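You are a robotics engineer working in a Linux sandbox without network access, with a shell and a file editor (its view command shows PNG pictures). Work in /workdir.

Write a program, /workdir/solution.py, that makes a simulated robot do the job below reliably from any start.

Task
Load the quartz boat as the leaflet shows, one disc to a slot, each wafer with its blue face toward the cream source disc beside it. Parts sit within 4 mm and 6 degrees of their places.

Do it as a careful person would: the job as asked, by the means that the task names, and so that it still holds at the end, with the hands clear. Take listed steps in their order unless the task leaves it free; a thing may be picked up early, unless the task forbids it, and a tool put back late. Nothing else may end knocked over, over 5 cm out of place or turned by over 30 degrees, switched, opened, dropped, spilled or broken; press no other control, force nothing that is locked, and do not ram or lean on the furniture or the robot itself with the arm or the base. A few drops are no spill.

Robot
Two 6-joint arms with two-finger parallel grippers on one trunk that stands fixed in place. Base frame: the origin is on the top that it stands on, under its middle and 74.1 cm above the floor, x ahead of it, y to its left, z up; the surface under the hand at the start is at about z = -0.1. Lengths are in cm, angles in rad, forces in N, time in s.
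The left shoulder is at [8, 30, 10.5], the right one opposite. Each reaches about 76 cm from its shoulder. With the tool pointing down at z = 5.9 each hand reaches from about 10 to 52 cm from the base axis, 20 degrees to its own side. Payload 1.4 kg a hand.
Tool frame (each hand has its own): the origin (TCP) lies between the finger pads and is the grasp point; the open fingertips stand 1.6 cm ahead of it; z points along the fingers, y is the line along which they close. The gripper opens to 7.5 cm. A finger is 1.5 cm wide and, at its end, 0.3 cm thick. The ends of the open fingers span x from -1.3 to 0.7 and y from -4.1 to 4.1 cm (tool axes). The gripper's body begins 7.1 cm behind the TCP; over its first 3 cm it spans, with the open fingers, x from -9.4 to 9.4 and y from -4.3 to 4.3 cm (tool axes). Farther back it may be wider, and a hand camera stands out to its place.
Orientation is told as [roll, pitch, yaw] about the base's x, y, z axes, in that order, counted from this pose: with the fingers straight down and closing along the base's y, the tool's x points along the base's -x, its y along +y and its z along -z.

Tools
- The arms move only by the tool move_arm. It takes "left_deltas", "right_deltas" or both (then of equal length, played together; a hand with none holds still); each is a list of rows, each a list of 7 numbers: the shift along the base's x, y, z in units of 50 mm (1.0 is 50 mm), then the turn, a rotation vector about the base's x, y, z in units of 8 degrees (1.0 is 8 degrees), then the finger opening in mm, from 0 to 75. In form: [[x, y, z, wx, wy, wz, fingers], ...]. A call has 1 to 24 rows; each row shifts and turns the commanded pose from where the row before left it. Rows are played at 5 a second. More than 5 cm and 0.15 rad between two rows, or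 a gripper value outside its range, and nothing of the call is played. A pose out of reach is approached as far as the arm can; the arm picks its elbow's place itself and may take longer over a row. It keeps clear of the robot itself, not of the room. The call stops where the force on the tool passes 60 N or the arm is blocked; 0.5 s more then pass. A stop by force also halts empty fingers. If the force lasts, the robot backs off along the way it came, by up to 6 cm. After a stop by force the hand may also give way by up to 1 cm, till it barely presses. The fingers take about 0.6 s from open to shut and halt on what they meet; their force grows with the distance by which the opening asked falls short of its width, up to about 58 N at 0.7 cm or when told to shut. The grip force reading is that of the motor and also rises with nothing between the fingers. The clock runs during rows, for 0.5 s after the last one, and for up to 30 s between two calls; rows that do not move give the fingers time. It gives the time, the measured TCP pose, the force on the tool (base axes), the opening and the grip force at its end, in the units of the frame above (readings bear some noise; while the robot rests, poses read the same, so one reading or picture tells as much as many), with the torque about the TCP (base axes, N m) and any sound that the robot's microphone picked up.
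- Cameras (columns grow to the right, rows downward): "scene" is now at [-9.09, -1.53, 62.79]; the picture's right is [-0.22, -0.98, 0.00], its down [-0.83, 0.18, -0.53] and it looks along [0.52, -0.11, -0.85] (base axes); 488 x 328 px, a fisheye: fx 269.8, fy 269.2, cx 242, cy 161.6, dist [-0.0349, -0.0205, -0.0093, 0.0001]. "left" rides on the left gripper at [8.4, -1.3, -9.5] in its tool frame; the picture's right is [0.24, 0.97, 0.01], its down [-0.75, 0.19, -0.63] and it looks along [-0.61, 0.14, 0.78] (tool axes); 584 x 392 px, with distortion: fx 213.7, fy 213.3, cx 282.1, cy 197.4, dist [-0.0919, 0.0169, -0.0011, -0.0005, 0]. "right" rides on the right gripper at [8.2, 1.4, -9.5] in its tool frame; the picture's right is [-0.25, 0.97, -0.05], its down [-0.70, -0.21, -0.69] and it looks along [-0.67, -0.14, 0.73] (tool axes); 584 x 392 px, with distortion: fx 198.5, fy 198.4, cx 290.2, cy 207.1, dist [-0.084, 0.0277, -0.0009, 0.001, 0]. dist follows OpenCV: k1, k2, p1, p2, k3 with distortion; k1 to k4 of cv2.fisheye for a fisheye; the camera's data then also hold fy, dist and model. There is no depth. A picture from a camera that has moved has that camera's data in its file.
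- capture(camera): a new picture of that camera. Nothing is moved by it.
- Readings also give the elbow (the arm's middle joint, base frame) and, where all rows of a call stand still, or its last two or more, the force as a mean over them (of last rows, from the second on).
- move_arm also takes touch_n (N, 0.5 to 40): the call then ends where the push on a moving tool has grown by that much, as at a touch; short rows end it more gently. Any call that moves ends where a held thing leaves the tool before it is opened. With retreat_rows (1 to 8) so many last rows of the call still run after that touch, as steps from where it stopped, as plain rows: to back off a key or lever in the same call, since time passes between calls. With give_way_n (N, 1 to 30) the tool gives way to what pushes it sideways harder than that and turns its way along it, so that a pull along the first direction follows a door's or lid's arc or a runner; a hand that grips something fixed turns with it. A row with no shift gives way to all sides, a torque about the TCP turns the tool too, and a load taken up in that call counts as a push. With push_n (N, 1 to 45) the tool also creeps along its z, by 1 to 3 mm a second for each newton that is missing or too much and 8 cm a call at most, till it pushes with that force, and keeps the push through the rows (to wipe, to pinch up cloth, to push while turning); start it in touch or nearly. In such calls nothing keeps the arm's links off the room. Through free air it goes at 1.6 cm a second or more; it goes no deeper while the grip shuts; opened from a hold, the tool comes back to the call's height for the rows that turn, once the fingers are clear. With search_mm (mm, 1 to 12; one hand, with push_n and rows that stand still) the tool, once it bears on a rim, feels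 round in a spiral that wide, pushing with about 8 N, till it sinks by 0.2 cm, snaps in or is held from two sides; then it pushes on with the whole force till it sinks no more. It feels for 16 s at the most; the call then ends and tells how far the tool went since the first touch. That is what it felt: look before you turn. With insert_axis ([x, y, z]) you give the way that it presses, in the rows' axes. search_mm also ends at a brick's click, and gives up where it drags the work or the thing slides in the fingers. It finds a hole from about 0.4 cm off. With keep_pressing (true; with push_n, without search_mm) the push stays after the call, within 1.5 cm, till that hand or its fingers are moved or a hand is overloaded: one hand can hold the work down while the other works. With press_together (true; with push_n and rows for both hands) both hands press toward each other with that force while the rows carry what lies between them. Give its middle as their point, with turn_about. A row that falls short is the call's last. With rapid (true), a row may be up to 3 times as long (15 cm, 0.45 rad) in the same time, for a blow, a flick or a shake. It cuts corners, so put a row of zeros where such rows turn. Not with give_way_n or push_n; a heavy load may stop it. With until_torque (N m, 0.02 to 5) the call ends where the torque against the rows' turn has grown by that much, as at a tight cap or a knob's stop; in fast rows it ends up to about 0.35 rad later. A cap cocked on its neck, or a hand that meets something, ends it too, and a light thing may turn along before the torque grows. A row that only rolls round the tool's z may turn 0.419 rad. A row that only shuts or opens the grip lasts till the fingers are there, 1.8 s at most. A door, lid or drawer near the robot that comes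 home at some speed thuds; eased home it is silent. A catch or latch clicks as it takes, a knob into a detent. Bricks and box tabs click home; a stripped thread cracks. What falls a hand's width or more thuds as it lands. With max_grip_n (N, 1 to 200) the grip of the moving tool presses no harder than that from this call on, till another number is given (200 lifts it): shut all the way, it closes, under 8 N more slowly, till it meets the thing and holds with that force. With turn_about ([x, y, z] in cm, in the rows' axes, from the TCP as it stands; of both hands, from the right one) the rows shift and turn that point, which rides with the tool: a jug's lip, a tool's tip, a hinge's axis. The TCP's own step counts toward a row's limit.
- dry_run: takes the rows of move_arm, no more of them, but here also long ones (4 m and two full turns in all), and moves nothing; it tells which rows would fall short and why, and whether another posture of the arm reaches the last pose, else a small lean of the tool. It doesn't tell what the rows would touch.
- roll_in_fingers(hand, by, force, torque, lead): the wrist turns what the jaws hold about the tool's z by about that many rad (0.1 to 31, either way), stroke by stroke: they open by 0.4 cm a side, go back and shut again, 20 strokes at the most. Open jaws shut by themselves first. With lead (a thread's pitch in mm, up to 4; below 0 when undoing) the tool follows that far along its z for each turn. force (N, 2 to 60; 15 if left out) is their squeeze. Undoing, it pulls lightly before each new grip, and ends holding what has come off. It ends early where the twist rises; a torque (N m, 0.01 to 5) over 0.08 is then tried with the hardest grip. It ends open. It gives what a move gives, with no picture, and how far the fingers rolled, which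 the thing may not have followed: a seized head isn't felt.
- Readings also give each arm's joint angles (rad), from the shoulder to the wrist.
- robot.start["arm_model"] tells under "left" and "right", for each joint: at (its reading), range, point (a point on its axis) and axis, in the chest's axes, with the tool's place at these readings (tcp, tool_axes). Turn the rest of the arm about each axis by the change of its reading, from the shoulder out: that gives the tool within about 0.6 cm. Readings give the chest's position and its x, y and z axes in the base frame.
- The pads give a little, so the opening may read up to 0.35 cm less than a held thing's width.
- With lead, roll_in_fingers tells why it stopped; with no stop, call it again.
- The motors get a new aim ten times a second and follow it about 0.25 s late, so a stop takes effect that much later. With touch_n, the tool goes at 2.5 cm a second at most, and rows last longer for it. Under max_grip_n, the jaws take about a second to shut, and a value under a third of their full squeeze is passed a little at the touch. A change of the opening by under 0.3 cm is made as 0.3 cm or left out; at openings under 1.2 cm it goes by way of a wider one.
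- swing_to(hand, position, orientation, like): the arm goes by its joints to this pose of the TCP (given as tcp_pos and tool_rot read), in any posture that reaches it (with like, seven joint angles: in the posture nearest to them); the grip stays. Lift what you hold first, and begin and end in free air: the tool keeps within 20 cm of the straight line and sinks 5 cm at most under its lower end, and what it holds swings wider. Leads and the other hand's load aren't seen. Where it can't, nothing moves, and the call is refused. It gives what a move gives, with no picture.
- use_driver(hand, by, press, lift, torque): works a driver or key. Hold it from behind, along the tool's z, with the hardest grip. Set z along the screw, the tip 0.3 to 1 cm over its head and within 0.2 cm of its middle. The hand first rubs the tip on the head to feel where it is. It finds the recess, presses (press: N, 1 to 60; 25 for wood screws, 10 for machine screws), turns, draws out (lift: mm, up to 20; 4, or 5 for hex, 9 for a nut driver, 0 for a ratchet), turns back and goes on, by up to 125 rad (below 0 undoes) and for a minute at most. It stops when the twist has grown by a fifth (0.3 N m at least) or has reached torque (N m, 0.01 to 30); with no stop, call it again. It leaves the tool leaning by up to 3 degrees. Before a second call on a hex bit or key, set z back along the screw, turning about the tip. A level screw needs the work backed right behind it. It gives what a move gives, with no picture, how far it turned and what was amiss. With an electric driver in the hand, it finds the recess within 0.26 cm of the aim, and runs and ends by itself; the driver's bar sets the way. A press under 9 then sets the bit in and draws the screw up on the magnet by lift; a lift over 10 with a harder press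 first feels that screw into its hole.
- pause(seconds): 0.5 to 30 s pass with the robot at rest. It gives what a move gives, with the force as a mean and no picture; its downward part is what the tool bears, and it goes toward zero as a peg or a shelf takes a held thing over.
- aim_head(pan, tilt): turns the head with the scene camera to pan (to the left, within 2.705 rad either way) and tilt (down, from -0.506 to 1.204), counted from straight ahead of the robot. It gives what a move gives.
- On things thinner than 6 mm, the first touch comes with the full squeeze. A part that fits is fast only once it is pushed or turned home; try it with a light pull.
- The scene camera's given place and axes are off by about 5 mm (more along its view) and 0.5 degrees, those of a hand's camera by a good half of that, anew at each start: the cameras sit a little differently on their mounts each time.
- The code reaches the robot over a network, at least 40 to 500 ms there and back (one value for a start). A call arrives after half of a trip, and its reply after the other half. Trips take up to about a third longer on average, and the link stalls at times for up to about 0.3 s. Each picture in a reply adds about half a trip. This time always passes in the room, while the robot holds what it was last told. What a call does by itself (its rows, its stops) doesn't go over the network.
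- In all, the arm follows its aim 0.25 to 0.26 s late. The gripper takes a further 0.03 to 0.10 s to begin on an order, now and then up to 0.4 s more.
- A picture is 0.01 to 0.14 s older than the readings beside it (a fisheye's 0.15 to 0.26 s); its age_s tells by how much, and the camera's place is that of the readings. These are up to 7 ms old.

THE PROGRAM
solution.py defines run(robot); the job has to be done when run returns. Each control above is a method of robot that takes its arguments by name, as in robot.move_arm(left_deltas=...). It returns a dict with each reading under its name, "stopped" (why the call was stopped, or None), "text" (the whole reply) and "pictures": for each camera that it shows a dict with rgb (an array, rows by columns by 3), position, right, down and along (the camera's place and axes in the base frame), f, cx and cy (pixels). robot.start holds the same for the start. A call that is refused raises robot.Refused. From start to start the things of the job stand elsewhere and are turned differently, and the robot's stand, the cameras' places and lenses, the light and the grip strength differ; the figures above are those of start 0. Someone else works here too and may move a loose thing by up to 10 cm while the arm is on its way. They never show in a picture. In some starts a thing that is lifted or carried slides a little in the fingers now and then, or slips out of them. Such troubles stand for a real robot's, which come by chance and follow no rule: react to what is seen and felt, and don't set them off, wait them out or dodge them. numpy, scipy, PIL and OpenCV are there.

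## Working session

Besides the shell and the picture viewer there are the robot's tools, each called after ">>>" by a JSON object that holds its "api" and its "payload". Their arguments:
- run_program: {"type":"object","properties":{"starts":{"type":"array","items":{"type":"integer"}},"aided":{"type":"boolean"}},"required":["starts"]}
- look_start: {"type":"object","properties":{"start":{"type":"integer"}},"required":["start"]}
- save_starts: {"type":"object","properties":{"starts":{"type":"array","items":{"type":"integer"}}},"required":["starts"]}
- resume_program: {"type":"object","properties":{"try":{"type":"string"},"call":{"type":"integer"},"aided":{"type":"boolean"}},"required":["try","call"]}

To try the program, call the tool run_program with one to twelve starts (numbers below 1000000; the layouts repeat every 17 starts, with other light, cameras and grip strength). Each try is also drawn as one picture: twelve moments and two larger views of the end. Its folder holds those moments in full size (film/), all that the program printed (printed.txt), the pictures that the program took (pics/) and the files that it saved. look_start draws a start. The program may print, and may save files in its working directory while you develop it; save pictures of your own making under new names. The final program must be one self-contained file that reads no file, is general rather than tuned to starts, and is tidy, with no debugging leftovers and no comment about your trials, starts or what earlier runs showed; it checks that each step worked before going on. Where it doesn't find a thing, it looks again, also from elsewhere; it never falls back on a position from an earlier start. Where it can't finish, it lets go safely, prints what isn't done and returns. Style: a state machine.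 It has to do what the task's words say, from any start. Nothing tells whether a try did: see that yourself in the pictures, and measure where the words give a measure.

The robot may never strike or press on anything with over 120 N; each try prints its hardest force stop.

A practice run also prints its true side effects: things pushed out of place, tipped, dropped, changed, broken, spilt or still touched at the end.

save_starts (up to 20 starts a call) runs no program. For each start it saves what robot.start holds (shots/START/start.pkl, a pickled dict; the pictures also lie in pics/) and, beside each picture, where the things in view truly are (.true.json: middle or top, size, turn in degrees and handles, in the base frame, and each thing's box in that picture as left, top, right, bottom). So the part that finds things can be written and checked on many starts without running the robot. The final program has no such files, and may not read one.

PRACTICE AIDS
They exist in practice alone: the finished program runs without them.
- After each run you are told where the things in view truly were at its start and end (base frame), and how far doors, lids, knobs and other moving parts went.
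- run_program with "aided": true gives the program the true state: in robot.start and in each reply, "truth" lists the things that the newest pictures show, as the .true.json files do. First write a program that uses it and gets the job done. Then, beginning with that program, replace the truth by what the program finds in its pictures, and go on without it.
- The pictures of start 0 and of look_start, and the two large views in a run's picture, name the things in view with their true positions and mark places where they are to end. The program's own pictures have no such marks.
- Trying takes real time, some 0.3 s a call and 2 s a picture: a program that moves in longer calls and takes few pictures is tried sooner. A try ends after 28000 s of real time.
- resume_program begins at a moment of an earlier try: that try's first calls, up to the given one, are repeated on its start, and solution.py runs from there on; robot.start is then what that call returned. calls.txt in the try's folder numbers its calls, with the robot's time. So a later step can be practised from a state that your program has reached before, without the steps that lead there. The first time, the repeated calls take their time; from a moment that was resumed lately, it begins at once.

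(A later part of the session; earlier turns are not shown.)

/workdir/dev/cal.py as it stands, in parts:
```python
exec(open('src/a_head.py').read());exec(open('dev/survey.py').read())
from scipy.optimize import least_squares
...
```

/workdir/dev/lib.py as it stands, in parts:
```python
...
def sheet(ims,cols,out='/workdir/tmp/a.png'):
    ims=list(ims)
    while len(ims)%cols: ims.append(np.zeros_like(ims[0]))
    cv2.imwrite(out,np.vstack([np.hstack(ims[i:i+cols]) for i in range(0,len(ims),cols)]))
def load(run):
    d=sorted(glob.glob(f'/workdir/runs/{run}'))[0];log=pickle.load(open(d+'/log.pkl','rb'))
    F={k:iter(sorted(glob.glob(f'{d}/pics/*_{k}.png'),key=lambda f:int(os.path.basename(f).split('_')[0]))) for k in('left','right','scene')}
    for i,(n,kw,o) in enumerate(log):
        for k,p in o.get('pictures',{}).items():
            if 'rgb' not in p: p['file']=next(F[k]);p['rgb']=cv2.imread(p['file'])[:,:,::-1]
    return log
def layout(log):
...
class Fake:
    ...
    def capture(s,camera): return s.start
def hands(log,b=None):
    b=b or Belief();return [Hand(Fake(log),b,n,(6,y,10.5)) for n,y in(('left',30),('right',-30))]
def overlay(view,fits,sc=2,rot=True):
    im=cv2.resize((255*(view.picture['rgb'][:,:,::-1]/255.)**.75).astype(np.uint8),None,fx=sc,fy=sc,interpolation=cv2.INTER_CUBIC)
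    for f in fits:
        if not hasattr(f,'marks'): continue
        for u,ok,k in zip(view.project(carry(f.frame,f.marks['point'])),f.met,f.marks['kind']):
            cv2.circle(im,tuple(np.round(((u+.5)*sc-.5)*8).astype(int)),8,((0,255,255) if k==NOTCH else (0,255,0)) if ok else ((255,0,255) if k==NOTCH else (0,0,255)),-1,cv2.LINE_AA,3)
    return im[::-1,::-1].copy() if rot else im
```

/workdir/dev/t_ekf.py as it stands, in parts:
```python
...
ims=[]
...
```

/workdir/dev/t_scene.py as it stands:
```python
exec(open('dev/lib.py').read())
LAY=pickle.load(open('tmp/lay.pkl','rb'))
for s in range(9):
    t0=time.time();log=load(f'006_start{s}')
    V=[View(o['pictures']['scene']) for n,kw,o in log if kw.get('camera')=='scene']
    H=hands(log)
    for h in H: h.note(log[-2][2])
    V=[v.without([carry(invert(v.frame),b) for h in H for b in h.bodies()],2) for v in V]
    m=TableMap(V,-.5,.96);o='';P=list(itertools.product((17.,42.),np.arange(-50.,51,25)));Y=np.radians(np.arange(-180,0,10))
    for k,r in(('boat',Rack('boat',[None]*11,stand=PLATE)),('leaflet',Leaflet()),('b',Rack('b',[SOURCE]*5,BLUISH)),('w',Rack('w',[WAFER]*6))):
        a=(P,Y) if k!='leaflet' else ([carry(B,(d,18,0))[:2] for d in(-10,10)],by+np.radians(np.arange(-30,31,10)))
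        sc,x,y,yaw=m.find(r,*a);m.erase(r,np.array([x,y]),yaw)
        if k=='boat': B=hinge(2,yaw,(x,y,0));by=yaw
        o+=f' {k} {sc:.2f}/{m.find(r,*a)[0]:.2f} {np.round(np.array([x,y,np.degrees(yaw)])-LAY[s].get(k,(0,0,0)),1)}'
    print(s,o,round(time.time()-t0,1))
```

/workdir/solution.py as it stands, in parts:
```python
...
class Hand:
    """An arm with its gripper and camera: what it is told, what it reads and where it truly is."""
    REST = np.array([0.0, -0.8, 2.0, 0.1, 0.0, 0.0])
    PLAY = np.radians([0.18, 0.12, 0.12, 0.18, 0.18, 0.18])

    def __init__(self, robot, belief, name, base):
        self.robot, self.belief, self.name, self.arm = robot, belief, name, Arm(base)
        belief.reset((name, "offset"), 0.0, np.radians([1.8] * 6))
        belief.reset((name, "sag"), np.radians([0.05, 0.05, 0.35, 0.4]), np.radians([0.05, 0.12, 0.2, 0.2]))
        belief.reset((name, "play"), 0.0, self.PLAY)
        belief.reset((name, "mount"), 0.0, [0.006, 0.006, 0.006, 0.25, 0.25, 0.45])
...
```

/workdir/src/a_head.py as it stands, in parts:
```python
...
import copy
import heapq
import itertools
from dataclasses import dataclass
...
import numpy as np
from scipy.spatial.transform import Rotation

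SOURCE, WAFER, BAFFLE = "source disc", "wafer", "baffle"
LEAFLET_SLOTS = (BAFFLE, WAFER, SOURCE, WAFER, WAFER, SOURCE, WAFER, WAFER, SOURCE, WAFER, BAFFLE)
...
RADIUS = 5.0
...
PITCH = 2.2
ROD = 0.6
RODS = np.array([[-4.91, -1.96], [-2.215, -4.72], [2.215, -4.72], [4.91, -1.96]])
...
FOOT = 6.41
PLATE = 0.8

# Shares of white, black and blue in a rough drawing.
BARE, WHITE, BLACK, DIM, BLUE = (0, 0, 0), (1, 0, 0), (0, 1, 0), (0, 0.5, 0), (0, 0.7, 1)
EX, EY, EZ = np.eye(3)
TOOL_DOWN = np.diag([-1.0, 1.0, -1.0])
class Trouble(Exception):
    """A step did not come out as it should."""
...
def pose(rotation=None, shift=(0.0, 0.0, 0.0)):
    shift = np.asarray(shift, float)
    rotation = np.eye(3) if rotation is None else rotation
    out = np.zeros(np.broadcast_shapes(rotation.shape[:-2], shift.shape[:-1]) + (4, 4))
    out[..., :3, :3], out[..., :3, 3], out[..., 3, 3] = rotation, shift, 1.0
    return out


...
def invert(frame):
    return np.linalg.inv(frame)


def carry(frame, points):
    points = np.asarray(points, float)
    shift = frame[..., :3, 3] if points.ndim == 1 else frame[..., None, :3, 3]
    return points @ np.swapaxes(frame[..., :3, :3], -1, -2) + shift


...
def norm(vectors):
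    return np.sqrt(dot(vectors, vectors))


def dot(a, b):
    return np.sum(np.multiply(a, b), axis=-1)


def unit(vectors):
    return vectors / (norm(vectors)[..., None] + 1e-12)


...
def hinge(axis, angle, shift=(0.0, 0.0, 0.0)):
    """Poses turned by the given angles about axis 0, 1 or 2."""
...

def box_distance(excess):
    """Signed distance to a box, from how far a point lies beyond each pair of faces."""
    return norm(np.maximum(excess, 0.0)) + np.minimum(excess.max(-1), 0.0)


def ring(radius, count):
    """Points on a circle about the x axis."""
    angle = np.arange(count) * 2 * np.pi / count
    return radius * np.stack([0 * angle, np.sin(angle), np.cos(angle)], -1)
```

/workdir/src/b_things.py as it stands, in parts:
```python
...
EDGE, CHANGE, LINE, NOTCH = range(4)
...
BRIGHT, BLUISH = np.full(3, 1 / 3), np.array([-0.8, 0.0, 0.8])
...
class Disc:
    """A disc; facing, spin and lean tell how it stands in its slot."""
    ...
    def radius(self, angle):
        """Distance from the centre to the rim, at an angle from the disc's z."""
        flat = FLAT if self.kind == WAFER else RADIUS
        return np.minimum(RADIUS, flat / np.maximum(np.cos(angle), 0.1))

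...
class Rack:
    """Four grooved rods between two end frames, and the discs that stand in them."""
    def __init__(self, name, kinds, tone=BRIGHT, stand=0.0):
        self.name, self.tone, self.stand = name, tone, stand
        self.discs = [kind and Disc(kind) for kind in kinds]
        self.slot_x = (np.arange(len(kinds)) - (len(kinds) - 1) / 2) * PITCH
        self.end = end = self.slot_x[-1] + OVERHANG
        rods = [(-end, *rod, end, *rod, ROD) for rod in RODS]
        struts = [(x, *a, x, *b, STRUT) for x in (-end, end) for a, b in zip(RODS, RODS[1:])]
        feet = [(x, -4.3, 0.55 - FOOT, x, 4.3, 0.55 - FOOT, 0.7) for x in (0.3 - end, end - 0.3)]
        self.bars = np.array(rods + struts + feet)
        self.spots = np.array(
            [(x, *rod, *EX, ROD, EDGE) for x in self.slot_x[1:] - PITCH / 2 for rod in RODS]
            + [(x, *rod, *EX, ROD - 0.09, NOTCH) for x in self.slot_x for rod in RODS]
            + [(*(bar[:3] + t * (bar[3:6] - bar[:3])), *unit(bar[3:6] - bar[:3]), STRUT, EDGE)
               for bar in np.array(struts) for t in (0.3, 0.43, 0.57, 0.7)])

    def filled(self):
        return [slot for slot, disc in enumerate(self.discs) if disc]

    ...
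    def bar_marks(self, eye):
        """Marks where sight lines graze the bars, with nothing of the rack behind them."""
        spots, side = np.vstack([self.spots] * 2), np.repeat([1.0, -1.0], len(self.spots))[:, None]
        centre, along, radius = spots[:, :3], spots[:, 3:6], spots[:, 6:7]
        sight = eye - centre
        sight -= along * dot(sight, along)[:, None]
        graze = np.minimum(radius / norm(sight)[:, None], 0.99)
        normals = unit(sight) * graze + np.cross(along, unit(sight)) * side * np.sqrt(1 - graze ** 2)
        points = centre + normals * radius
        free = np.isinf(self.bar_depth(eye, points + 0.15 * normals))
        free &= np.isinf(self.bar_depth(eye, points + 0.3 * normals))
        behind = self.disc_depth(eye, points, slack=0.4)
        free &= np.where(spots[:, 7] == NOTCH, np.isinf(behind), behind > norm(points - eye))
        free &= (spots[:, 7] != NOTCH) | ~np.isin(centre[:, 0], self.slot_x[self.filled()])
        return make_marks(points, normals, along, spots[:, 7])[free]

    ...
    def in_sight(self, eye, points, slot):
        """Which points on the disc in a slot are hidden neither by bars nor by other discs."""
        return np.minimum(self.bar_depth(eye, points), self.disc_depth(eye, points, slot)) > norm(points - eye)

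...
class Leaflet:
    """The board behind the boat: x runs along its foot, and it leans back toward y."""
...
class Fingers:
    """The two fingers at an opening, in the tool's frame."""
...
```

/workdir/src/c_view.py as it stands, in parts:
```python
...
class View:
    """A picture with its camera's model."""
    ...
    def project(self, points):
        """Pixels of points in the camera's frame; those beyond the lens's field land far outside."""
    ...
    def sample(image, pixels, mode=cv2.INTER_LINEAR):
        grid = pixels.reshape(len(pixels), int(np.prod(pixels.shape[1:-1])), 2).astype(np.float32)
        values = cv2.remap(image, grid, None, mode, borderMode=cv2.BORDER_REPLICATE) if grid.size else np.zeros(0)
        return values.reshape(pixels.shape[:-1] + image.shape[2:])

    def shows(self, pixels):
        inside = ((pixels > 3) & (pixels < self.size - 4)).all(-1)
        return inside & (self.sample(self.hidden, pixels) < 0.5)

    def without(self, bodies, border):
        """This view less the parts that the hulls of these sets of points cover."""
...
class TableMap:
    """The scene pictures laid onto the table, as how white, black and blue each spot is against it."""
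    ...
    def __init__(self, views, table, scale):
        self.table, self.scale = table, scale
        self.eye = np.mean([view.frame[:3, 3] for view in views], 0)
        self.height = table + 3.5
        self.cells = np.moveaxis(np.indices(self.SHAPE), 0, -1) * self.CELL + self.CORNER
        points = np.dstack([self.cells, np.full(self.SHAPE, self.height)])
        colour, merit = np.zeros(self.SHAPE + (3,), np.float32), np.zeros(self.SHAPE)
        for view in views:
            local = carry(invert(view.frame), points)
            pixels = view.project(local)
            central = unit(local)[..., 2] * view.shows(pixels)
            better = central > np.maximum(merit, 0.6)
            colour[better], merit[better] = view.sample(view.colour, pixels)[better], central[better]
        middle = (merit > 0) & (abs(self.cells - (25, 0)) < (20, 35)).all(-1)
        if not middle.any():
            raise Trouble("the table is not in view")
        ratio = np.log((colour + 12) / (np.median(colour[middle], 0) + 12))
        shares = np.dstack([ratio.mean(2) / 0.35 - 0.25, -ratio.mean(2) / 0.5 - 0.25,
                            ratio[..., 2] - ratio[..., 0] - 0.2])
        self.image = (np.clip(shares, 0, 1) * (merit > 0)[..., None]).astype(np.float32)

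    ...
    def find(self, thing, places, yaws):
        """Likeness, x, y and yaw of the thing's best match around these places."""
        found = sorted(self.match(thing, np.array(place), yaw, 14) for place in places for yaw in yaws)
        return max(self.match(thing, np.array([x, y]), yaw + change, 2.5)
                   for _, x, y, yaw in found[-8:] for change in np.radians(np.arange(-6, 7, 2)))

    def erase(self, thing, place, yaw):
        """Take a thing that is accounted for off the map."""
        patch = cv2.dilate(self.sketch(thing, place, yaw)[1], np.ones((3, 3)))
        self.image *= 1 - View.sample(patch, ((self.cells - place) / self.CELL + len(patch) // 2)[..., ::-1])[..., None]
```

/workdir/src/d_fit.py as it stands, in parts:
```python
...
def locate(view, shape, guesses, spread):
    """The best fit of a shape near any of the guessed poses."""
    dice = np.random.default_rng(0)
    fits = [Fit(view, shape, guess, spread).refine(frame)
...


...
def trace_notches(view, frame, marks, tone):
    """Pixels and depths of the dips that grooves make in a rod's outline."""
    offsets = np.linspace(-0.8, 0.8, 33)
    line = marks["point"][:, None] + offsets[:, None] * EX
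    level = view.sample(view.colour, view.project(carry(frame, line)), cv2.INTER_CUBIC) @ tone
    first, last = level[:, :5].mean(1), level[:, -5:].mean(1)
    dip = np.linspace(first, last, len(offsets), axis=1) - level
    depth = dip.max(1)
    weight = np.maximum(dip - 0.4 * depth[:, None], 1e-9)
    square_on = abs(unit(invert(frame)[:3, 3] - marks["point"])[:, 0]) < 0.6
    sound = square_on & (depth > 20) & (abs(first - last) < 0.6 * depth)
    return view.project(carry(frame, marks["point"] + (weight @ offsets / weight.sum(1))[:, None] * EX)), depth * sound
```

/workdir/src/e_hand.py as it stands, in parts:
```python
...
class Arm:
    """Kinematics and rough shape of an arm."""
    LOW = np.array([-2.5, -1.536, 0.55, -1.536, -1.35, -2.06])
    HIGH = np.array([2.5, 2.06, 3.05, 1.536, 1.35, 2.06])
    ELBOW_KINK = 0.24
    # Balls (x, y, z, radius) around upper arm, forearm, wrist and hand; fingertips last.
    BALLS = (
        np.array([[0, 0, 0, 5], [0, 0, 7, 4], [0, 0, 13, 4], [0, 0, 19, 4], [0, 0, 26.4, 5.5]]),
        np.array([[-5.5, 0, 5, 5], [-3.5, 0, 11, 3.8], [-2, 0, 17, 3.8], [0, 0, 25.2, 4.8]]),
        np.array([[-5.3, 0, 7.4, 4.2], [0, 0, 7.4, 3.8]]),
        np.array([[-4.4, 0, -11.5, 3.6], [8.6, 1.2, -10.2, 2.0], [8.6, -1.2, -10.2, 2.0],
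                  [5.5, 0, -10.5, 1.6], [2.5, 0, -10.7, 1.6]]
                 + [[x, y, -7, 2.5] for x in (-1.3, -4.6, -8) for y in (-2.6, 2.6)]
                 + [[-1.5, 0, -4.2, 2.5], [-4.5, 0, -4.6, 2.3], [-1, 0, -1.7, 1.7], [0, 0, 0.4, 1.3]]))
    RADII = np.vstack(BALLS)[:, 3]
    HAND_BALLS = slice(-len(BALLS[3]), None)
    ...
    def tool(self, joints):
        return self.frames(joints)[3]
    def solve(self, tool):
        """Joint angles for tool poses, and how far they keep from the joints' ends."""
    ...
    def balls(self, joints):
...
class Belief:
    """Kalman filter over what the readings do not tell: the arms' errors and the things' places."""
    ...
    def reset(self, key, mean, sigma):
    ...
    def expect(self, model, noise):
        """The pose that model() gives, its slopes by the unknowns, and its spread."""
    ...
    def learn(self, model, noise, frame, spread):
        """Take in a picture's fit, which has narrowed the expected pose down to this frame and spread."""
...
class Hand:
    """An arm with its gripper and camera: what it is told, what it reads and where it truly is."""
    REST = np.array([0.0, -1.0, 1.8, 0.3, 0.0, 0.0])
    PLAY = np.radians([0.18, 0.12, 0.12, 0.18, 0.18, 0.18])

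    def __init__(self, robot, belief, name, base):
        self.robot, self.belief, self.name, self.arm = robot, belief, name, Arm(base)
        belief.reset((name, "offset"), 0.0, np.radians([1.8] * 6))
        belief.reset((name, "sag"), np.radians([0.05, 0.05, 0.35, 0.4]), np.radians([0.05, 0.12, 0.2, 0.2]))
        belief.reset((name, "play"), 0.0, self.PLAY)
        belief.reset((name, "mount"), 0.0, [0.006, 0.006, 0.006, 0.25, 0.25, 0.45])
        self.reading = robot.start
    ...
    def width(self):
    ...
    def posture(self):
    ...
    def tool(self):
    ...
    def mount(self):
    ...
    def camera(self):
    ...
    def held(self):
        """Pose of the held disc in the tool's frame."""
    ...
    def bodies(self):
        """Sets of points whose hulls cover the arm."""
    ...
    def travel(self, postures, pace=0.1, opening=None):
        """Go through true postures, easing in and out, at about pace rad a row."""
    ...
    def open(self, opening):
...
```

```bash
cd /workdir && export OMP_NUM_THREADS=1 OPENBLAS_NUM_THREADS=1 && rm -f tmp/a.png && python - <<'E'
s=open('src/c_view.py').read()
s=s.replace("""        shares = np.dstack([ratio.mean(2) / 0.35 - 0.25, -ratio.mean(2) / 0.5 - 0.25,
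                            ratio[..., 2] - ratio[..., 0] - 0.2])""","""        bright = ratio.mean(2)
        white = np.clip(0.6 * np.percentile(bright[merit > 0], 90), 0.12, 0.35)
        shares = np.dstack([bright / white - 0.25, -bright / 0.5 - 0.25, ratio[..., 2] - ratio[..., 0] - 0.2])""")
open('src/c_view.py','w').write(s)
s=open('src/e_hand.py').read()
s=s.replace("[0.18, 0.12, 0.12, 0.18, 0.18, 0.18]","[0.16, 0.1, 0.1, 0.14, 0.14, 0.14]")
open('src/e_hand.py','w').write(s)
E
python dev/t_scene.py | cut -c1-200 | sed -n '6p;8p'; python dev/t_ekf.py 005_start5 005_start13 | awk '{print $3,$5}' | tr '\n' ';'
cat > dev/t_cas.py <<'E'
exec(open('dev/lib.py').read())
log=load('003_start0');L=layout(log);ims=[]
r=Rack('w',[WAFER]*6);s=L['s']
for n,kw,o in log:
    if kw.get('camera')=='left':
        v=View(o['pictures']['left']);T=invert(v.frame)@hinge(2,np.radians(L['w'][2]),(*L['w'][:2],L['z']+s*FOOT));T[:3,3]/=s
        f=locate(v,r,[T],np.diag([.04]*3+[1.2]*3)**2);print(f.count,f.support,np.degrees(f.leans))
        u=(v.size-v.project(f.frame[:3,3])).astype(int)*3;ims.append(np.pad(overlay(v,[f],3),((0,300),(0,0),(0,0)))[u[1]-200:u[1]+280,u[0]-260:u[0]+260])
sheet(ims,3)
E
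python dev/t_cas.py
```

```text
5  boat 0.76/0.53 [-0.4 -0.3  1. ] leaflet 0.88/0.73 [ 0.1 -0.2  0. ] b 0.69/0.20 [-0.9 -0.2  9. ] w 0.69/0.52 [-0.5 -0.6  1. ] 4.7
7  boat 0.79/0.58 [ 0.4 -0.2 -1. ] leaflet 0.90/0.73 [ 0.8 -0.2  0. ] b 0.74/0.57 [ 0.1  0.1 -5. ] w 0.68/0.42 [0.  1.3 6.7] 4.5
0.91 0.8;0.86 0.5;0.92 1.6;0.91 1.0;0.96 1.4;1.00 1.3;0.96 1.4;0.97 0.7;1.00 1.6;1.00 1.0;0.99 1.7;0.96 1.8;0.97 1.2;0.99 1.2;0.98 0.8;0.94 1.8;1.00 1.2;0.82 1.0;0.96 0.8;0.99 0.6;0.97 1.2;0.97 1.5;0.86 1.1;0.95 2.0;0.98 1.2;0.99 1.1;0.97 1.1;0.92 1.0;0.92 1.0;1.00 1.3;0.84 1.4;0.92 1.4;0.92 0.9;1.00 1.6;1.00 0.8;0.95 1.9;0.97 0.7;0.89 0.9;0.96 1.1;0.94 1.6;0.91 1.2;0.93 0.9;0.91 1.0;0.99 1.2;0.99 2.2;1.00 1.9;0.93 1.2;1.00 1.0;0.97 0.3;0.99 0.9;0.96 0.7;0.96 1.1;1.00 0.7;0.97 1.4;0.96 1.3;0.95 0.7;0.98 0.8;0.96 0.6;0.93 0.8;1.00 1.0;0.98 0.6;0.97 1.1;0.96 0.8;0.93 1.0;0.93 1.1;0.93 1.1;0.97 1.8;0.97 1.8;0.97 2.3;0.95 1.3;0.99 1.5;1.00 2.0;0.89 2.2;0.96 1.8;0.97 1.7;0.95 1.4;0.95 1.1;0.99 1.0;1.00 1.9;0.96 0.9;0.94 1.3;0.95 1.3;0.90 0.8;0.97 0.8;0.96 1.1;0.96 1.7;0.95 0.6;0.97 1.1;137 0.7172774869109948 [-0.25 -0.11 -0.11 -0.12 -0.22 -0.14]
89 0.6592592592592592 [-0.46  0.03  0.04  0.   -0.09 -0.06]
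85 0.6390977443609023 [-0.04  0.07 -0.01 -0.19 -0.28  0.29]
```

View /workdir/tmp/a.png

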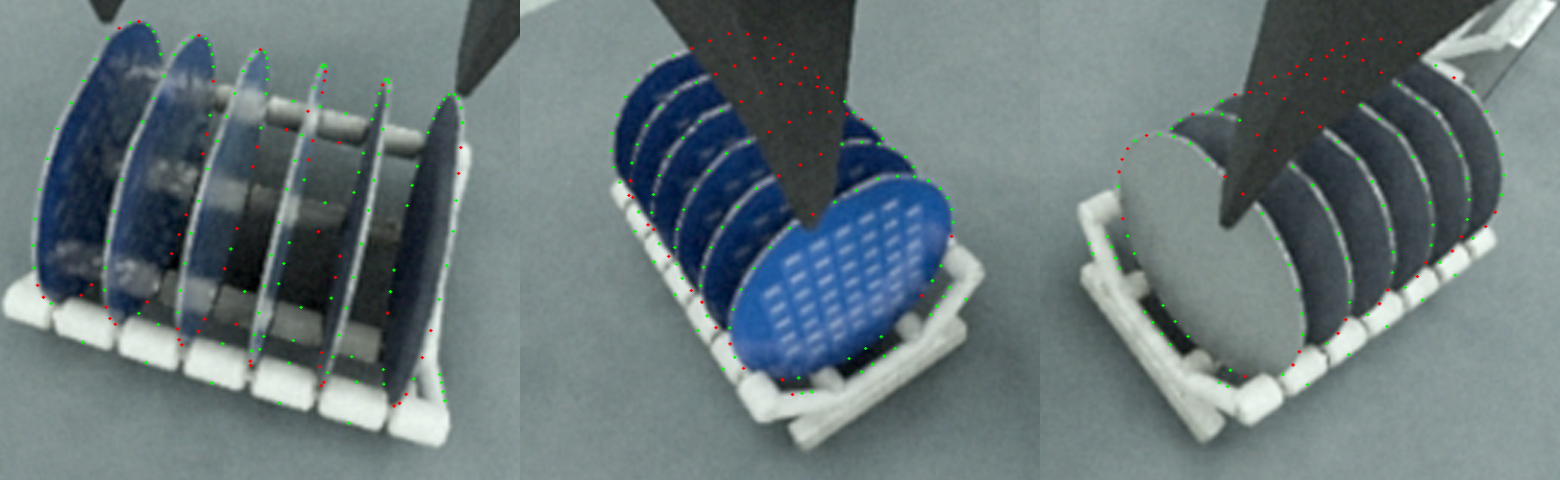

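```bash
cd /workdir && export OMP_NUM_THREADS=1 OPENBLAS_NUM_THREADS=1 && python - <<'E'
s=open('src/b_things.py').read()
s=s.replace("[(x, *rod, *EX, ROD, EDGE) for x in self.slot_x[1:] - PITCH / 2 for rod in RODS]","[(x + side, *rod, *EX, ROD, EDGE) for x in self.slot_x for side in (-0.75, 0.75) for rod in RODS]")
s=s.replace("""        free &= np.where(spots[:, 7] == NOTCH, np.isinf(behind), behind > norm(points - eye))
        free &= (spots[:, 7] != NOTCH) | ~np.isin(centre[:, 0], self.slot_x[self.filled()])
""","""        taken = np.isin(centre[:, 0], self.slot_x[self.filled()]) & (dot(normals, centre) < 0)
        free &= np.where(spots[:, 7] == NOTCH, np.isinf(behind) & ~taken, behind > norm(points - eye))
""")
open('src/b_things.py','w').write(s)
s=open('src/d_fit.py').read()
s=s.replace("(depth > 20)","(depth > 6 + 0.05 * (first + last))")
open('src/d_fit.py','w').write(s)
s=open('src/e_hand.py').read()
s=s.replace('[0.0, -1.0, 1.8, 0.3, 0.0, 0.0]','[0.0, -0.8, 2.0, 0.1, 0.0, 0.0]')
s=s.replace("np.array([[0, 0, 0, 5], [0, 0, 7, 4]","np.array([[0, 0, 0, 5.5], [0, 0, 7, 4]")
open('src/e_hand.py','w').write(s)
s=open('src/a_head.py').read()
s=s.replace("import heapq\n","").replace("from scipy.spatial","from scipy.optimize import linear_sum_assignment\nfrom scipy.spatial")
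s=s.replace("# Shares of white","""# Handling: how far inside the rim the TCP goes, the squeeze in N, and finger openings in mm.
BITE = 0.45
GRIP_FORCE = 25.0
NARROW, ROOMY, WIDE = 12.0, 26.0, 75.0

# Shares of white""")
open('src/a_head.py','w').write(s)
E
cat > src/f_bench.py <<'E'
# ---------------------------------------------------------------- the work place

class Bench:
    """All that is known of the work place, and the ways to find out more."""
    RACK_NOISE = np.repeat([0.0015, 0.015], 3)
    DISC_NOISE = np.repeat([0.004, 0.02], 3)
    FINGER_NOISE = np.repeat([0.005, 0.05], 3)

    def __init__(self, robot):
        self.robot, self.belief = robot, Belief()
        self.hands = [Hand(robot, self.belief, name, (6.0, y, 10.5)) for name, y in (("left", 30.0), ("right", -30.0))]
        self.boat = Rack("boat", [None] * len(LEAFLET_SLOTS), stand=PLATE)
        self.cassettes = [Rack("blue cassette", [SOURCE] * 5, BLUISH), Rack("white cassette", [WAFER] * 6)]
        self.racks, self.leaflet = [self.boat, *self.cassettes], Leaflet()
        self.belief.reset("scale", 0.98, [0.04])
        self.belief.reset("table", 0.0, [0.8])

    @property
    def scale(self):
        return self.belief["scale"][0]

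    @property
    def table(self):
        return self.belief["table"][0]

    def other(self, hand):
        return self.hands[hand is self.hands[0]]

    def frame(self, thing):
        x, y, yaw = self.belief[thing.name]
        return hinge(2, yaw, (x, y, self.table + self.scale * (FOOT + thing.stand)))

    def nominal(self, frame):
        return pose(frame[:3, :3], frame[:3, 3] / self.scale)

    def seat(self, rack, slot, disc):
        seat = rack.seat(slot, disc)
        return self.frame(rack) @ pose(seat[:3, :3], seat[:3, 3] * self.scale)

    # ---- free space

    def room(self, points):
        """Distance from points to the things, to the head's pole and to the bounds of the work space."""
        x, y, z = np.moveaxis(points, -1, 0)
        places = np.array([self.belief[rack.name][:2] for rack in self.racks])
        gaps = [z - self.table, np.hypot(x + 0.14 * z, y) - 5.5, places[:, 0].max() + 22 - x,
                max(47, places[:, 1].max() + 22) - y, y - min(-47, places[:, 1].min() - 22)]
        for rack in self.racks:
            x, y, z = np.moveaxis(carry(invert(self.frame(rack)), points), -1, 0) / self.scale
            along, handle = abs(x) - rack.end, 4.5 if rack is self.boat else 0.6
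            gaps.append(self.scale * box_distance(along - handle, abs(y) - 5.6, z + 1.3))
            gaps.append(self.scale * box_distance(along + 1.2, np.hypot(y, z) - RADIUS))
        board = self.leaflet
        x, y, z = np.moveaxis(carry(invert(self.frame(board)), points), -1, 0)
        gaps.append(box_distance(abs(x) - board.end, 0.94 * (board.slope * z - y), z - board.height) - 1.0)
        return np.min(gaps, 0)

    def shape(self, hand, postures, laden):
        """Centres and radii of balls around an arm and, if laden, around the disc that it holds."""
        centres, radii = hand.arm.balls(postures), hand.arm.RADII
        if laden and hand.disc:
            rim = carry(hand.arm.tool(postures) @ hand.held(), ring(RADIUS * self.scale - 0.5, 14))
            return np.concatenate([centres, rim], -2), np.r_[radii, np.full(14, 0.7)]
        return centres, radii

    def clearance(self, hand, postures, others=Hand.REST, laden=False, tips=True):
        """Least gap around an arm in these postures, while the other arm has its own."""
        centres, radii = self.shape(hand, postures, laden)
        if not tips:
            centres, radii = centres[..., :-3, :], radii[:-3]
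        rivals = self.shape(self.other(hand), others, laden)
        bases = np.array([each.arm.base * (1, 1, 0.4) for each in self.hands]), np.full(2, 6.0)
        upper, rest = (centres[..., :5, :], radii[:5]), (centres[..., 3:, :], radii[3:])
        gripper = centres[..., 11:, :], radii[11:]
        return np.min([(self.room(rest[0]) - rest[1]).min(-1), ball_gap(rest, rivals),
                       ball_gap(gripper, bases), ball_gap(gripper, upper)], 0)

    # ---- looking

    def find_things(self, things):
        """Find things roughly with the scene camera; those that do not show are returned."""
        views = []
        for pan in (0.55, -0.55, 0.0):
            self.robot.aim_head(pan=pan, tilt=0.98)
            view = View(self.robot.capture(camera="scene")["pictures"]["scene"])
            views.append(view.without([carry(invert(view.frame), body)
                                       for hand in self.hands for body in hand.bodies()], 2))
        table, missing = TableMap(views, self.table, self.scale), []
        for thing in (self.boat, self.leaflet, *self.cassettes):
            if thing in things:
                places = list(itertools.product((17.0, 42.0), np.arange(-50.0, 51, 25)))
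                yaws = np.radians(np.arange(-180, 0, 10))
                if thing is self.leaflet:
                    places = carry(self.frame(self.boat), [(-10, 18, 0), (10, 18, 0)])[:, :2]
                    yaws = self.belief[self.boat.name][2] + np.radians(np.arange(-30, 31, 10))
                likeness, *place = table.find(thing, places, yaws)
                if likeness < 0.45:
                    missing.append(thing)
                    if thing is self.boat:
                        return things
                    continue
                self.belief.reset(thing.name, place, [1.0, 1.0, 0.035] if thing is self.boat else [1.3, 1.3, 0.12])
            table.erase(thing, self.belief[thing.name][:2], self.belief[thing.name][2])
        return missing

    def look(self, hand):
        """A picture from a hand's camera, less its fingers."""
        pieces = Fingers(hand.width()).pieces()
        return hand.look().without([carry(invert(hand.mount()), piece) for piece in pieces], 3)

    def sight(self, view, shape, model, noise, least_support, variants=(np.eye(4),)):
        """Fit a shape to a picture where the model expects it, and learn from a good fit."""
        guess, _, spread = self.belief.expect(model, noise)
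        fit = locate(view, shape, [guess @ variant for variant in variants], spread)
        if fit.support < least_support or fit.count < 25:
            return None
        self.belief.learn(model, noise, fit.frame, fit.spread)
        return fit

    def sight_fingers(self, hand, view):
        return self.sight(View(view.picture), Fingers(hand.width()), lambda: invert(hand.mount()),
                          self.FINGER_NOISE, 0.6)

    def sight_rack(self, hand, view, rack):
        if hand.disc:
            rims = np.vstack([ring(RADIUS * self.scale, 24) + side * EX for side in (-0.2, 0.2)])
            view = view.without([carry(invert(hand.mount()) @ hand.held(), rims)], 4)
        fit = self.sight(view, rack, lambda: self.nominal(invert(hand.camera()) @ self.frame(rack)),
                         self.RACK_NOISE, 0.5)
        for slot in rack.filled() if fit else ():
            rack.discs[slot].lean += fit.leans[slot]
        return fit

    def sight_disc(self, hand, view, holder):
        """Measure with a hand's camera how a disc lies in its own fingers or in the other hand's."""
        if holder is not hand:
            frame = invert(hand.camera()) @ holder.tool()
            view = view.without([carry(frame, piece) for piece in Fingers(0.0).pieces()], 2)
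        return self.sight(view, holder.disc, lambda: self.nominal(invert(hand.camera()) @ holder.tool() @ holder.held()),
                          self.DISC_NOISE, 0.4)

    def face_colours(self, view, fit, rack):
        """The colour of each slot's disc as far as a picture shows its face, or None."""
        eye = invert(fit.frame)[:3, 3]
        face = np.vstack([ring(radius, 48) for radius in (3.6, 4.0, 4.4)])
        for slot, x in enumerate(rack.slot_x):
            points = face[face[:, 2] > -1] + x * EX
            pixels = view.project(carry(fit.frame, points))
            seen = rack.in_sight(eye, points, slot) & view.shows(pixels) & (abs(unit(eye - points)[:, 0]) > 0.25)
            yield np.median(view.sample(view.colour, pixels[seen]), 0) if seen.sum() >= 4 else None


E
cat > src/g_plan.py <<'E'
# ---------------------------------------------------------------- planning

# A grasp is one of STEPS places around a disc's rim, with the tool's y along or against the disc's x.
STEPS = 72
GRASP_STEP, GRASP_SIDE = np.tile(np.arange(STEPS), 2), np.repeat([1, -1], STEPS)
BACK_OFF = pose(shift=-5.5 * EZ)
LIFT = 3.0


def grasp_poses(disc, scale):
    """The tool's pose in the disc's frame for each grasp."""
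    angle = GRASP_STEP * 2 * np.pi / STEPS
    reach = (disc.radius(angle) * scale - BITE)[:, None] * EZ
    return hinge(0, angle) @ hinge(2, -GRASP_SIDE * np.pi / 2, reach) @ pose(TOOL_DOWN)


def unease(margin, gap):
    """Cost of a posture that keeps this far from the joints' ends and from things."""
    return np.where((margin > 0.08) & (gap > 1.6),
                    10 * np.maximum(0.4 - margin, 0) ** 2 + 0.4 * np.maximum(2.8 - gap, 0), np.inf)


def way_out(rack_frame, centre, bearing, roll):
    """Motions in a slot's plane that lift its disc and draw it clear of its neighbours."""
    share = np.linspace(0, 1, 4)
    far = 12.0 * np.array([0, np.sin(bearing), np.cos(bearing)])
    home = pose(rack_frame[:3, :3], centre)
    return home @ hinge(0, roll * share, np.linspace(LIFT * EZ, far, 4)) @ invert(home)


class Planner:
    """Chooses viewpoints, grasps, hand-overs and the ways between them."""
    WAYS = np.radians(list(itertools.product((0, -20, 20, -40, 40, -60, 60), (0, -15, 15, -30, 30))))

    def __init__(self, bench):
        self.bench, self.meetings = bench, {}

    def go(self, hand, goal, opening=None):
        """Move an arm to a posture by a free way."""
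        hand.travel(self.route(hand, goal), 0.08 if hand.disc else 0.12, opening)

    def route(self, hand, goal):
        start, others = hand.posture(), self.bench.other(hand).posture()
        ends = np.array([start, goal])
        at_ends = self.bench.clearance(hand, ends, others, laden=True) - 0.4

        def free(first, last, berth):
            line = np.linspace(first, last, 20)
            need = np.minimum(berth, (at_ends + 5 * abs(line[..., None, :] - ends).max(-1)).min(-1))
            fine = self.bench.clearance(hand, line, others, laden=True) > need
            return (fine & (abs(hand.arm.solve(hand.arm.tool(line))[0] - line).max(-1) < 0.01)
                    & (hand.arm.solve(hand.arm.tool(line))[1] > -0.05)).all(0)

        dice = np.random.default_rng(1)
        for berth in (4.5, 3.0, 1.5):
            if free(start, goal, berth):
                return [goal]
            vias = start + dice.uniform(-0.1, 1.1, (300, 1)) * (goal - start)
            vias += dice.uniform(0, 1, (300, 1)) * (Hand.REST - vias) * (0, 1, 1, 1, 0.5, 0.5)
            vias = np.clip(vias + dice.normal(0, 0.2, vias.shape), Arm.LOW + 0.15, Arm.HIGH - 0.15)
            vias = vias[self.bench.clearance(hand, vias, others, laden=True) > berth][:120]
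            firsts, lasts = vias[free(start, vias, berth)], vias[free(vias, goal, berth)]
            length = (norm(firsts - start)[:, None] + 1.2 * norm(firsts[:, None] - lasts) + norm(lasts - goal))
            for i, j in zip(*np.unravel_index(np.argsort(length, None)[:200], length.shape)):
                if free(firsts[i], lasts[j], berth):
                    return [firsts[i], lasts[j], goal]
        raise Trouble(f"no free way for the {hand.name} arm")

    def viewpoints(self, hand, rack):
        """Postures in which the hand's camera has the rack before its fingers: cost, posture and bearing."""
        grid = np.array(list(itertools.product(np.radians(np.arange(0, 360, 15)), np.radians([25, 37, 50, 62]),
                                               np.radians(np.arange(-75, 76, 25)), (16, 21, 28))))
        around, down, roll, beyond = grid.T
        eyes = self.bench.frame(rack) @ hinge(2, around) @ hinge(1, down) @ pose(
            TOOL_DOWN, (beyond + 0.8 * rack.end)[:, None] * EZ)
        tools = eyes @ hinge(2, roll + np.pi) @ hinge(1, 0.33) @ pose(shift=-hand.mount()[:3, 3])
        postures, margin = hand.arm.solve(tools)
        good = np.flatnonzero(margin > 0.15)
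        good = good[self.bench.clearance(hand, postures[good]) > 6.5]
        cost = np.maximum(0.4 - margin, 0) + 0.04 * beyond + 0.1 * abs(roll)
        return cost[good], postures[good], unit(carry(invert(self.bench.frame(rack)), eyes[good, :3, 3]))

    def ports(self, hand, rack, slot, disc):
        """Cost of each grasp on a disc in a slot, and the best way out with it."""
        bench = self.bench
        seat = bench.seat(rack, slot, disc)
        tools = seat @ grasp_poses(disc, bench.scale)
        postures, margin = hand.arm.solve(tools)
        costs = unease(margin, bench.clearance(hand, postures, tips=False))
        camera_height = unit(carry(tools, hand.mount()[:3, 3]) - seat[:3, 3])[:, 2]
        costs += 4 * np.maximum(0.55 - camera_height, 0) ** 2 + np.where(tools[:, 2, 2] < -0.4, 0, np.inf)
        motions = np.array([way_out(bench.frame(rack), seat[:3, 3], *way) for way in self.WAYS])
        ways = np.zeros((len(tools), 2))
        for grasp in np.flatnonzero(np.isfinite(costs)):
            postures, margin = hand.arm.solve(motions @ tools[grasp])
            extra = 0.4 * unease(margin, bench.clearance(hand, postures, tips=False)).max(1) + 0.1 * norm(self.WAYS)
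            costs[grasp] += extra.min()
            ways[grasp] = self.WAYS[extra.argmin()]
        return costs, ways

    @staticmethod
    def meeting_key(left, right):
        """The right hand's grasp as counted from the left hand's."""
        apart = GRASP_SIDE[left] * (GRASP_STEP[right] - GRASP_STEP[left]) % STEPS
        return apart + STEPS * (GRASP_SIDE[left] != GRASP_SIDE[right])

    def plan_meetings(self):
        """For each pair of grasps, the easiest postures in which both hands have the disc."""
        bench, grasps = self.bench, grasp_poses(Disc(SOURCE), self.bench.scale)
        centres = np.array(list(itertools.product((24, 30, 36), (-8, 0, 8), (23, 29, 35))))
        options = []
        for yaw, tilt in itertools.product(np.radians(np.arange(0, 360, 30)), np.radians([0, -35, 35, -70, 70])):
            tools = (hinge(2, yaw, centres) @ hinge(1, tilt))[:, None] @ grasps
            costs, postures = [], []
            for hand in bench.hands:
                joints, margin = hand.arm.solve(np.array([tools, tools @ BACK_OFF]))
                gap, good = np.zeros(margin.shape[1:]), margin.min(0) > 0.12
                gap[good] = (bench.room(hand.arm.balls(joints[:, good])) - Arm.RADII)[..., 3:].min((0, 2))
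                costs.append(unease(margin.min(0) - 0.1, gap - 2.5))
                postures.append(joints[0])
            both = costs[0][:, :STEPS, None] + costs[1][:, None] + 0.1 * abs(tilt)
            place, left, right = np.nonzero(np.isfinite(both))
            options.append(np.c_[self.meeting_key(left, right), both[place, left, right],
                                 postures[0][place, left], postures[1][place, right]].astype(np.float32))
        options = np.vstack(options)
        options = options[np.argsort(options[:, 1], kind="stable")]
        self.meetings = {}
        for key in range(2 * STEPS):
            best = options[options[:, 0] == key][:150].astype(float)
            gap = bench.clearance(bench.hands[0], best[:, 2:8], best[:, 8:], tips=False)
            costs = 1.5 + best[:, 1] + unease(1.0, gap)
            if np.isfinite(costs).any():
                self.meetings[key] = costs.min(), best[costs.argmin(), 2:].reshape(2, 6)


class Errand:
    """What it costs to bring a disc into a slot, from each grasp of either hand."""

    def __init__(self, planner, rack, slot, wanted):
        self.rack, self.slot, self.wanted = rack, slot, wanted
        left, right = hands = planner.bench.hands
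        self.ports = {hand: planner.ports(hand, rack, slot, wanted) for hand in hands}
        self.direct = {hand: costs if wanted.kind == WAFER else np.full(len(costs), costs.min())
                       for hand, (costs, _) in self.ports.items()}
        grasps = np.arange(2 * STEPS)
        passing = np.array([planner.meetings.get(key, [np.inf])[0] for key in grasps])
        passing = passing[planner.meeting_key(grasps[:, None], grasps)]
        self.passing, self.to_go = {left: passing, right: passing.T}, dict(self.direct)
        for giver, taker in [(left, right), (right, left)] * 3:
            self.to_go[giver] = np.minimum(self.direct[giver], (self.passing[giver] + self.to_go[taker]).min(1))

    def next_grasp(self, giver, taker):
        """The grasp with which the other hand should take over, or None if the disc can go straight in."""
        costs = self.passing[giver][giver.grasp] + self.to_go[taker]
        return None if self.direct[giver][giver.grasp] <= costs.min() else int(costs.argmin())


def wanted_disc(slot):
    """The disc that the leaflet shows in a slot of the boat."""
    kind = LEAFLET_SLOTS[slot]
    return Disc(kind, -1 if kind == WAFER and LEAFLET_SLOTS[slot - 1] == SOURCE else 1)


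E
python - <<'E'
s=open('/workdir/src/a_head.py').read()
a=s.index('def box_distance');b=s.index('def ring')
s=s[:a]+'''def box_distance(*excess):
    """Signed distance to a box, from how far a point lies beyond each pair of faces."""
    return np.sqrt(sum(np.maximum(part, 0.0) ** 2 for part in excess)) + np.minimum(np.max(excess, 0), 0.0)


def ball_gap(first, second):
    """Least gap between two sets of balls, each given as centres and radii."""
    (a, a_radii), (b, b_radii) = first, second
    squares = dot(a, a)[..., None] + dot(b, b)[..., None, :] - 2 * a @ np.swapaxes(b, -1, -2)
    return (np.sqrt(np.maximum(squares, 0.0)) - a_radii[:, None] - b_radii).min((-2, -1))


'''+s[b:]
s=s.replace('    return np.sum(np.multiply(a, b), axis=-1)','    return np.einsum("...i,...i->...", a, b)')
open('/workdir/src/a_head.py','w').write(s)
E
cat > dev/t_plan.py <<'E'
exec(open('dev/lib.py').read())
LAY=pickle.load(open('tmp/lay.pkl','rb'));log=load('006_start0')
for s in map(int,sys.argv[1:]):
    L=LAY[s];B=Bench(Fake(log));P=Planner(B);t0=time.time()
    if 'leaflet' not in L: L['leaflet']=(*carry(hinge(2,np.radians(L['boat'][2]),(*L['boat'][:2],0)),(0,15,0))[:2],L['boat'][2])
    for t,k in zip((B.boat,*B.cassettes,B.leaflet),('boat','b','w','leaflet')): B.belief.reset(t.name,[*L[k][:2],np.radians(L[k][2])],[1,1,1])
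    B.belief.reset('scale',L['s'],[1]);B.belief.reset('table',L['z'],[1])
    o=''
    for h in B.hands:
        for r in B.racks:
            c,q,d=P.viewpoints(h,r);o+=f' {h.name[0]}{r.name[:2]}:{len(c)}'+(f'[{d[:,0].min():.1f},{d[:,0].max():.1f}]' if len(c) else '')
    t1=time.time();P.plan_meetings();t2=time.time()
    if s==0: print({(k%72*5,k//72):round(float(v[0]),2) for k,v in P.meetings.items() if k%2==0})
    print(s,o);o='   '
    for slot in range(11):
        E=Errand(P,B.boat,slot,wanted_disc(slot));k=LEAFLET_SLOTS[slot];r=B.cassettes[k==WAFER];i=[0,0,1,1,2,2,3,4,3,5,4][slot]
        c={h:P.ports(h,r,i,Disc(k))[0]+E.to_go[h] for h in B.hands};h=min(c,key=lambda h:c[h].min());h.grasp=int(c[h].argmin());o+=f' |{slot} {c[h].min():.1f} '
        for n in range(6):
            o+=h.name[0].upper()+(f"{(h.grasp%72*5+180)%360-180}{'*'*(h.grasp//72)}" if k==WAFER else '');g=E.next_grasp(h,B.other(h))
            if g is None: break
            h=B.other(h);h.grasp=g
    print(o,np.round([t1-t0,t2-t1,time.time()-t2]))
E
python dev/t_plan.py $(seq 0 16)
```

```text
{(90, 0): 1.67, (100, 0): 1.62, (110, 0): 1.62, (120, 0): 1.62, (130, 0): 1.62, (140, 0): 1.66, (150, 0): 2.05, (160, 0): 2.41, (190, 0): 2.89, (200, 0): 2.38, (210, 0): 1.95, (220, 0): 1.63, (230, 0): 1.61, (240, 0): 1.57, (250, 0): 1.57, (260, 0): 1.57, (270, 0): 1.61, (100, 1): 1.86, (110, 1): 1.56, (120, 1): 1.56, (130, 1): 1.56, (140, 1): 1.63, (150, 1): 1.86, (160, 1): 2.45, (200, 1): 3.56, (210, 1): 2.45, (220, 1): 2.11, (230, 1): 1.69, (240, 1): 1.62, (250, 1): 1.62, (260, 1): 1.62, (270, 1): 1.63}
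0  lbo:142[-0.9,-0.0] lbl:12[-0.9,-0.4] lwh:0 rbo:179[-0.4,0.9] rbl:99[-0.9,0.0] rwh:88[0.2,0.9]
    |0 inf L |1 inf L0 |2 inf L |3 inf L0 |4 inf L0 |5 inf L |6 inf L0 |7 inf L0 |8 inf L |9 inf L0 |10 inf L [0. 1. 0.]
1  lbo:75[-0.9,-0.3] lbl:0 lwh:4[-0.5,-0.4] rbo:83[-0.8,0.5] rbl:170[-0.9,-0.2] rwh:57[-0.0,0.8]
    |0 inf L |1 inf L0 |2 inf L |3 inf L0 |4 inf L0 |5 inf L |6 inf L0 |7 inf L0 |8 inf L |9 inf L0 |10 inf L [0. 1. 0.]
2  lbo:145[-0.8,0.5] lbl:97[-0.9,0.4] lwh:103[-0.0,0.9] rbo:133[0.1,0.9] rbl:23[0.0,0.8] rwh:6[0.4,0.9]
    |0 inf L |1 inf L0 |2 inf L |3 inf L0 |4 inf L0 |5 inf L |6 inf L0 |7 inf L0 |8 inf L |9 inf L0 |10 inf L [0. 1. 0.]
3  lbo:41[-0.7,0.2] lbl:87[-0.9,-0.1] lwh:0 rbo:126[-0.0,0.9] rbl:16[0.0,0.8] rwh:1[0.9,0.9]
    |0 inf L |1 inf L0 |2 inf L |3 inf L0 |4 inf L0 |5 inf L |6 inf L0 |7 inf L0 |8 inf L |9 inf L0 |10 inf L [0. 1. 0.]
4  lbo:182[-0.9,0.2] lbl:76[-0.9,-0.3] lwh:0 rbo:160[-0.2,0.9] rbl:49[-0.6,0.3] rwh:60[0.2,0.9]
    |0 inf L |1 inf L0 |2 inf L |3 inf L0 |4 inf L0 |5 inf L |6 inf L0 |7 inf L0 |8 inf L |9 inf L0 |10 inf L [0. 1. 0.]
5  lbo:194[-0.9,0.2] lbl:23[-0.9,-0.0] lwh:46[-0.6,0.4] rbo:193[-0.2,0.9] rbl:48[-0.4,0.8] rwh:43[-0.0,0.9]
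    |0 inf L |1 inf L0 |2 inf L |3 inf L0 |4 inf L0 |5 inf L |6 inf L0 |7 inf L0 |8 inf L |9 inf L0 |10 inf L [0. 1. 0.]
6  lbo:151[-0.9,0.2] lbl:16[-0.9,-0.5] lwh:0 rbo:143[-0.2,0.9] rbl:82[-0.8,0.3] rwh:54[0.2,0.9]
    |0 inf L |1 inf L0 |2 inf L |3 inf L0 |4 inf L0 |5 inf L |6 inf L0 |7 inf L0 |8 inf L |9 inf L0 |10 inf L [0. 1. 0.]
7  lbo:22[-0.6,0.4] lbl:152[-0.9,0.4] lwh:14[0.4,0.7] rbo:76[0.2,0.9] rbl:177[-0.2,0.9] rwh:0
    |0 inf L |1 inf L0 |2 inf L |3 inf L0 |4 inf L0 |5 inf L |6 inf L0 |7 inf L0 |8 inf L |9 inf L0 |10 inf L [0. 1. 0.]
8  lbo:161[-0.9,0.2] lbl:17[-0.9,-0.4] lwh:0 rbo:200[-0.4,0.9] rbl:126[-0.8,0.4] rwh:92[0.3,0.9]
    |0 inf L |1 inf L0 |2 inf L |3 inf L0 |4 inf L0 |5 inf L |6 inf L0 |7 inf L0 |8 inf L |9 inf L0 |10 inf L [0. 1. 0.]
9  lbo:146[-0.9,0.2] lbl:0 lwh:1[-0.9,-0.9] rbo:68[-0.2,0.8] rbl:61[-0.4,0.8] rwh:83[0.3,0.9]
    |0 inf L |1 inf L0 |2 inf L |3 inf L0 |4 inf L0 |5 inf L |6 inf L0 |7 inf L0 |8 inf L |9 inf L0 |10 inf L [0. 1. 0.]
10  lbo:115[-0.7,0.5] lbl:141[-0.9,-0.0] lwh:179[-0.6,0.8] rbo:126[0.2,0.9] rbl:51[-0.2,0.9] rwh:0
    |0 inf L |1 inf L0 |2 inf L |3 inf L0 |4 inf L0 |5 inf L |6 inf L0 |7 inf L0 |8 inf L |9 inf L0 |10 inf L [0. 1. 0.]
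11  lbo:133[-0.9,0.2] lbl:9[-0.9,-0.6] lwh:41[-0.8,0.0] rbo:165[-0.4,0.9] rbl:150[-0.9,0.3] rwh:95[-0.4,0.9]
    |0 inf L |1 inf L0 |2 inf L |3 inf L0 |4 inf L0 |5 inf L |6 inf L0 |7 inf L0 |8 inf L |9 inf L0 |10 inf L [0. 1. 0.]
12  lbo:54[-0.7,0.1] lbl:84[-0.7,0.4] lwh:0 rbo:102[-0.0,0.9] rbl:95[-0.2,0.9] rwh:18[0.4,0.9]
    |0 inf L |1 inf L0 |2 inf L |3 inf L0 |4 inf L0 |5 inf L |6 inf L0 |7 inf L0 |8 inf L |9 inf L0 |10 inf L [0. 1. 0.]
13  lbo:110[-0.9,0.2] lbl:3[-0.7,-0.4] lwh:107[-0.8,0.4] rbo:81[-0.0,0.9] rbl:55[-0.7,0.4] rwh:92[-0.0,0.9]
    |0 inf L |1 inf L0 |2 inf L |3 inf L0 |4 inf L0 |5 inf L |6 inf L0 |7 inf L0 |8 inf L |9 inf L0 |10 inf L [0. 1. 0.]
14  lbo:116[-0.9,-0.0] lbl:0 lwh:57[-0.4,0.5] rbo:86[-0.2,0.8] rbl:75[-0.7,0.7] rwh:103[0.3,0.9]
    |0 inf L |1 inf L0 |2 inf L |3 inf L0 |4 inf L0 |5 inf L |6 inf L0 |7 inf L0 |8 inf L |9 inf L0 |10 inf L [0. 1. 0.]
15  lbo:121[-0.9,-0.0] lbl:4[-0.9,-0.5] lwh:3[-0.5,0.2] rbo:129[-0.4,0.9] rbl:121[-0.8,0.4] rwh:101[0.2,0.9]
    |0 inf L |1 inf L0 |2 inf L |3 inf L0 |4 inf L0 |5 inf L |6 inf L0 |7 inf L0 |8 inf L |9 inf L0 |10 inf L [0. 1. 0.]
16  lbo:166[-0.9,0.2] lbl:3[-0.6,-0.2] lwh:34[-0.4,0.5] rbo:150[-0.4,0.9] rbl:106[-0.5,0.8] rwh:124[0.3,0.9]
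    |0 inf L |1 inf L0 |2 inf L |3 inf L0 |4 inf L0 |5 inf L |6 inf L0 |7 inf L0 |8 inf L |9 inf L0 |10 inf L [0. 1. 0.]
```

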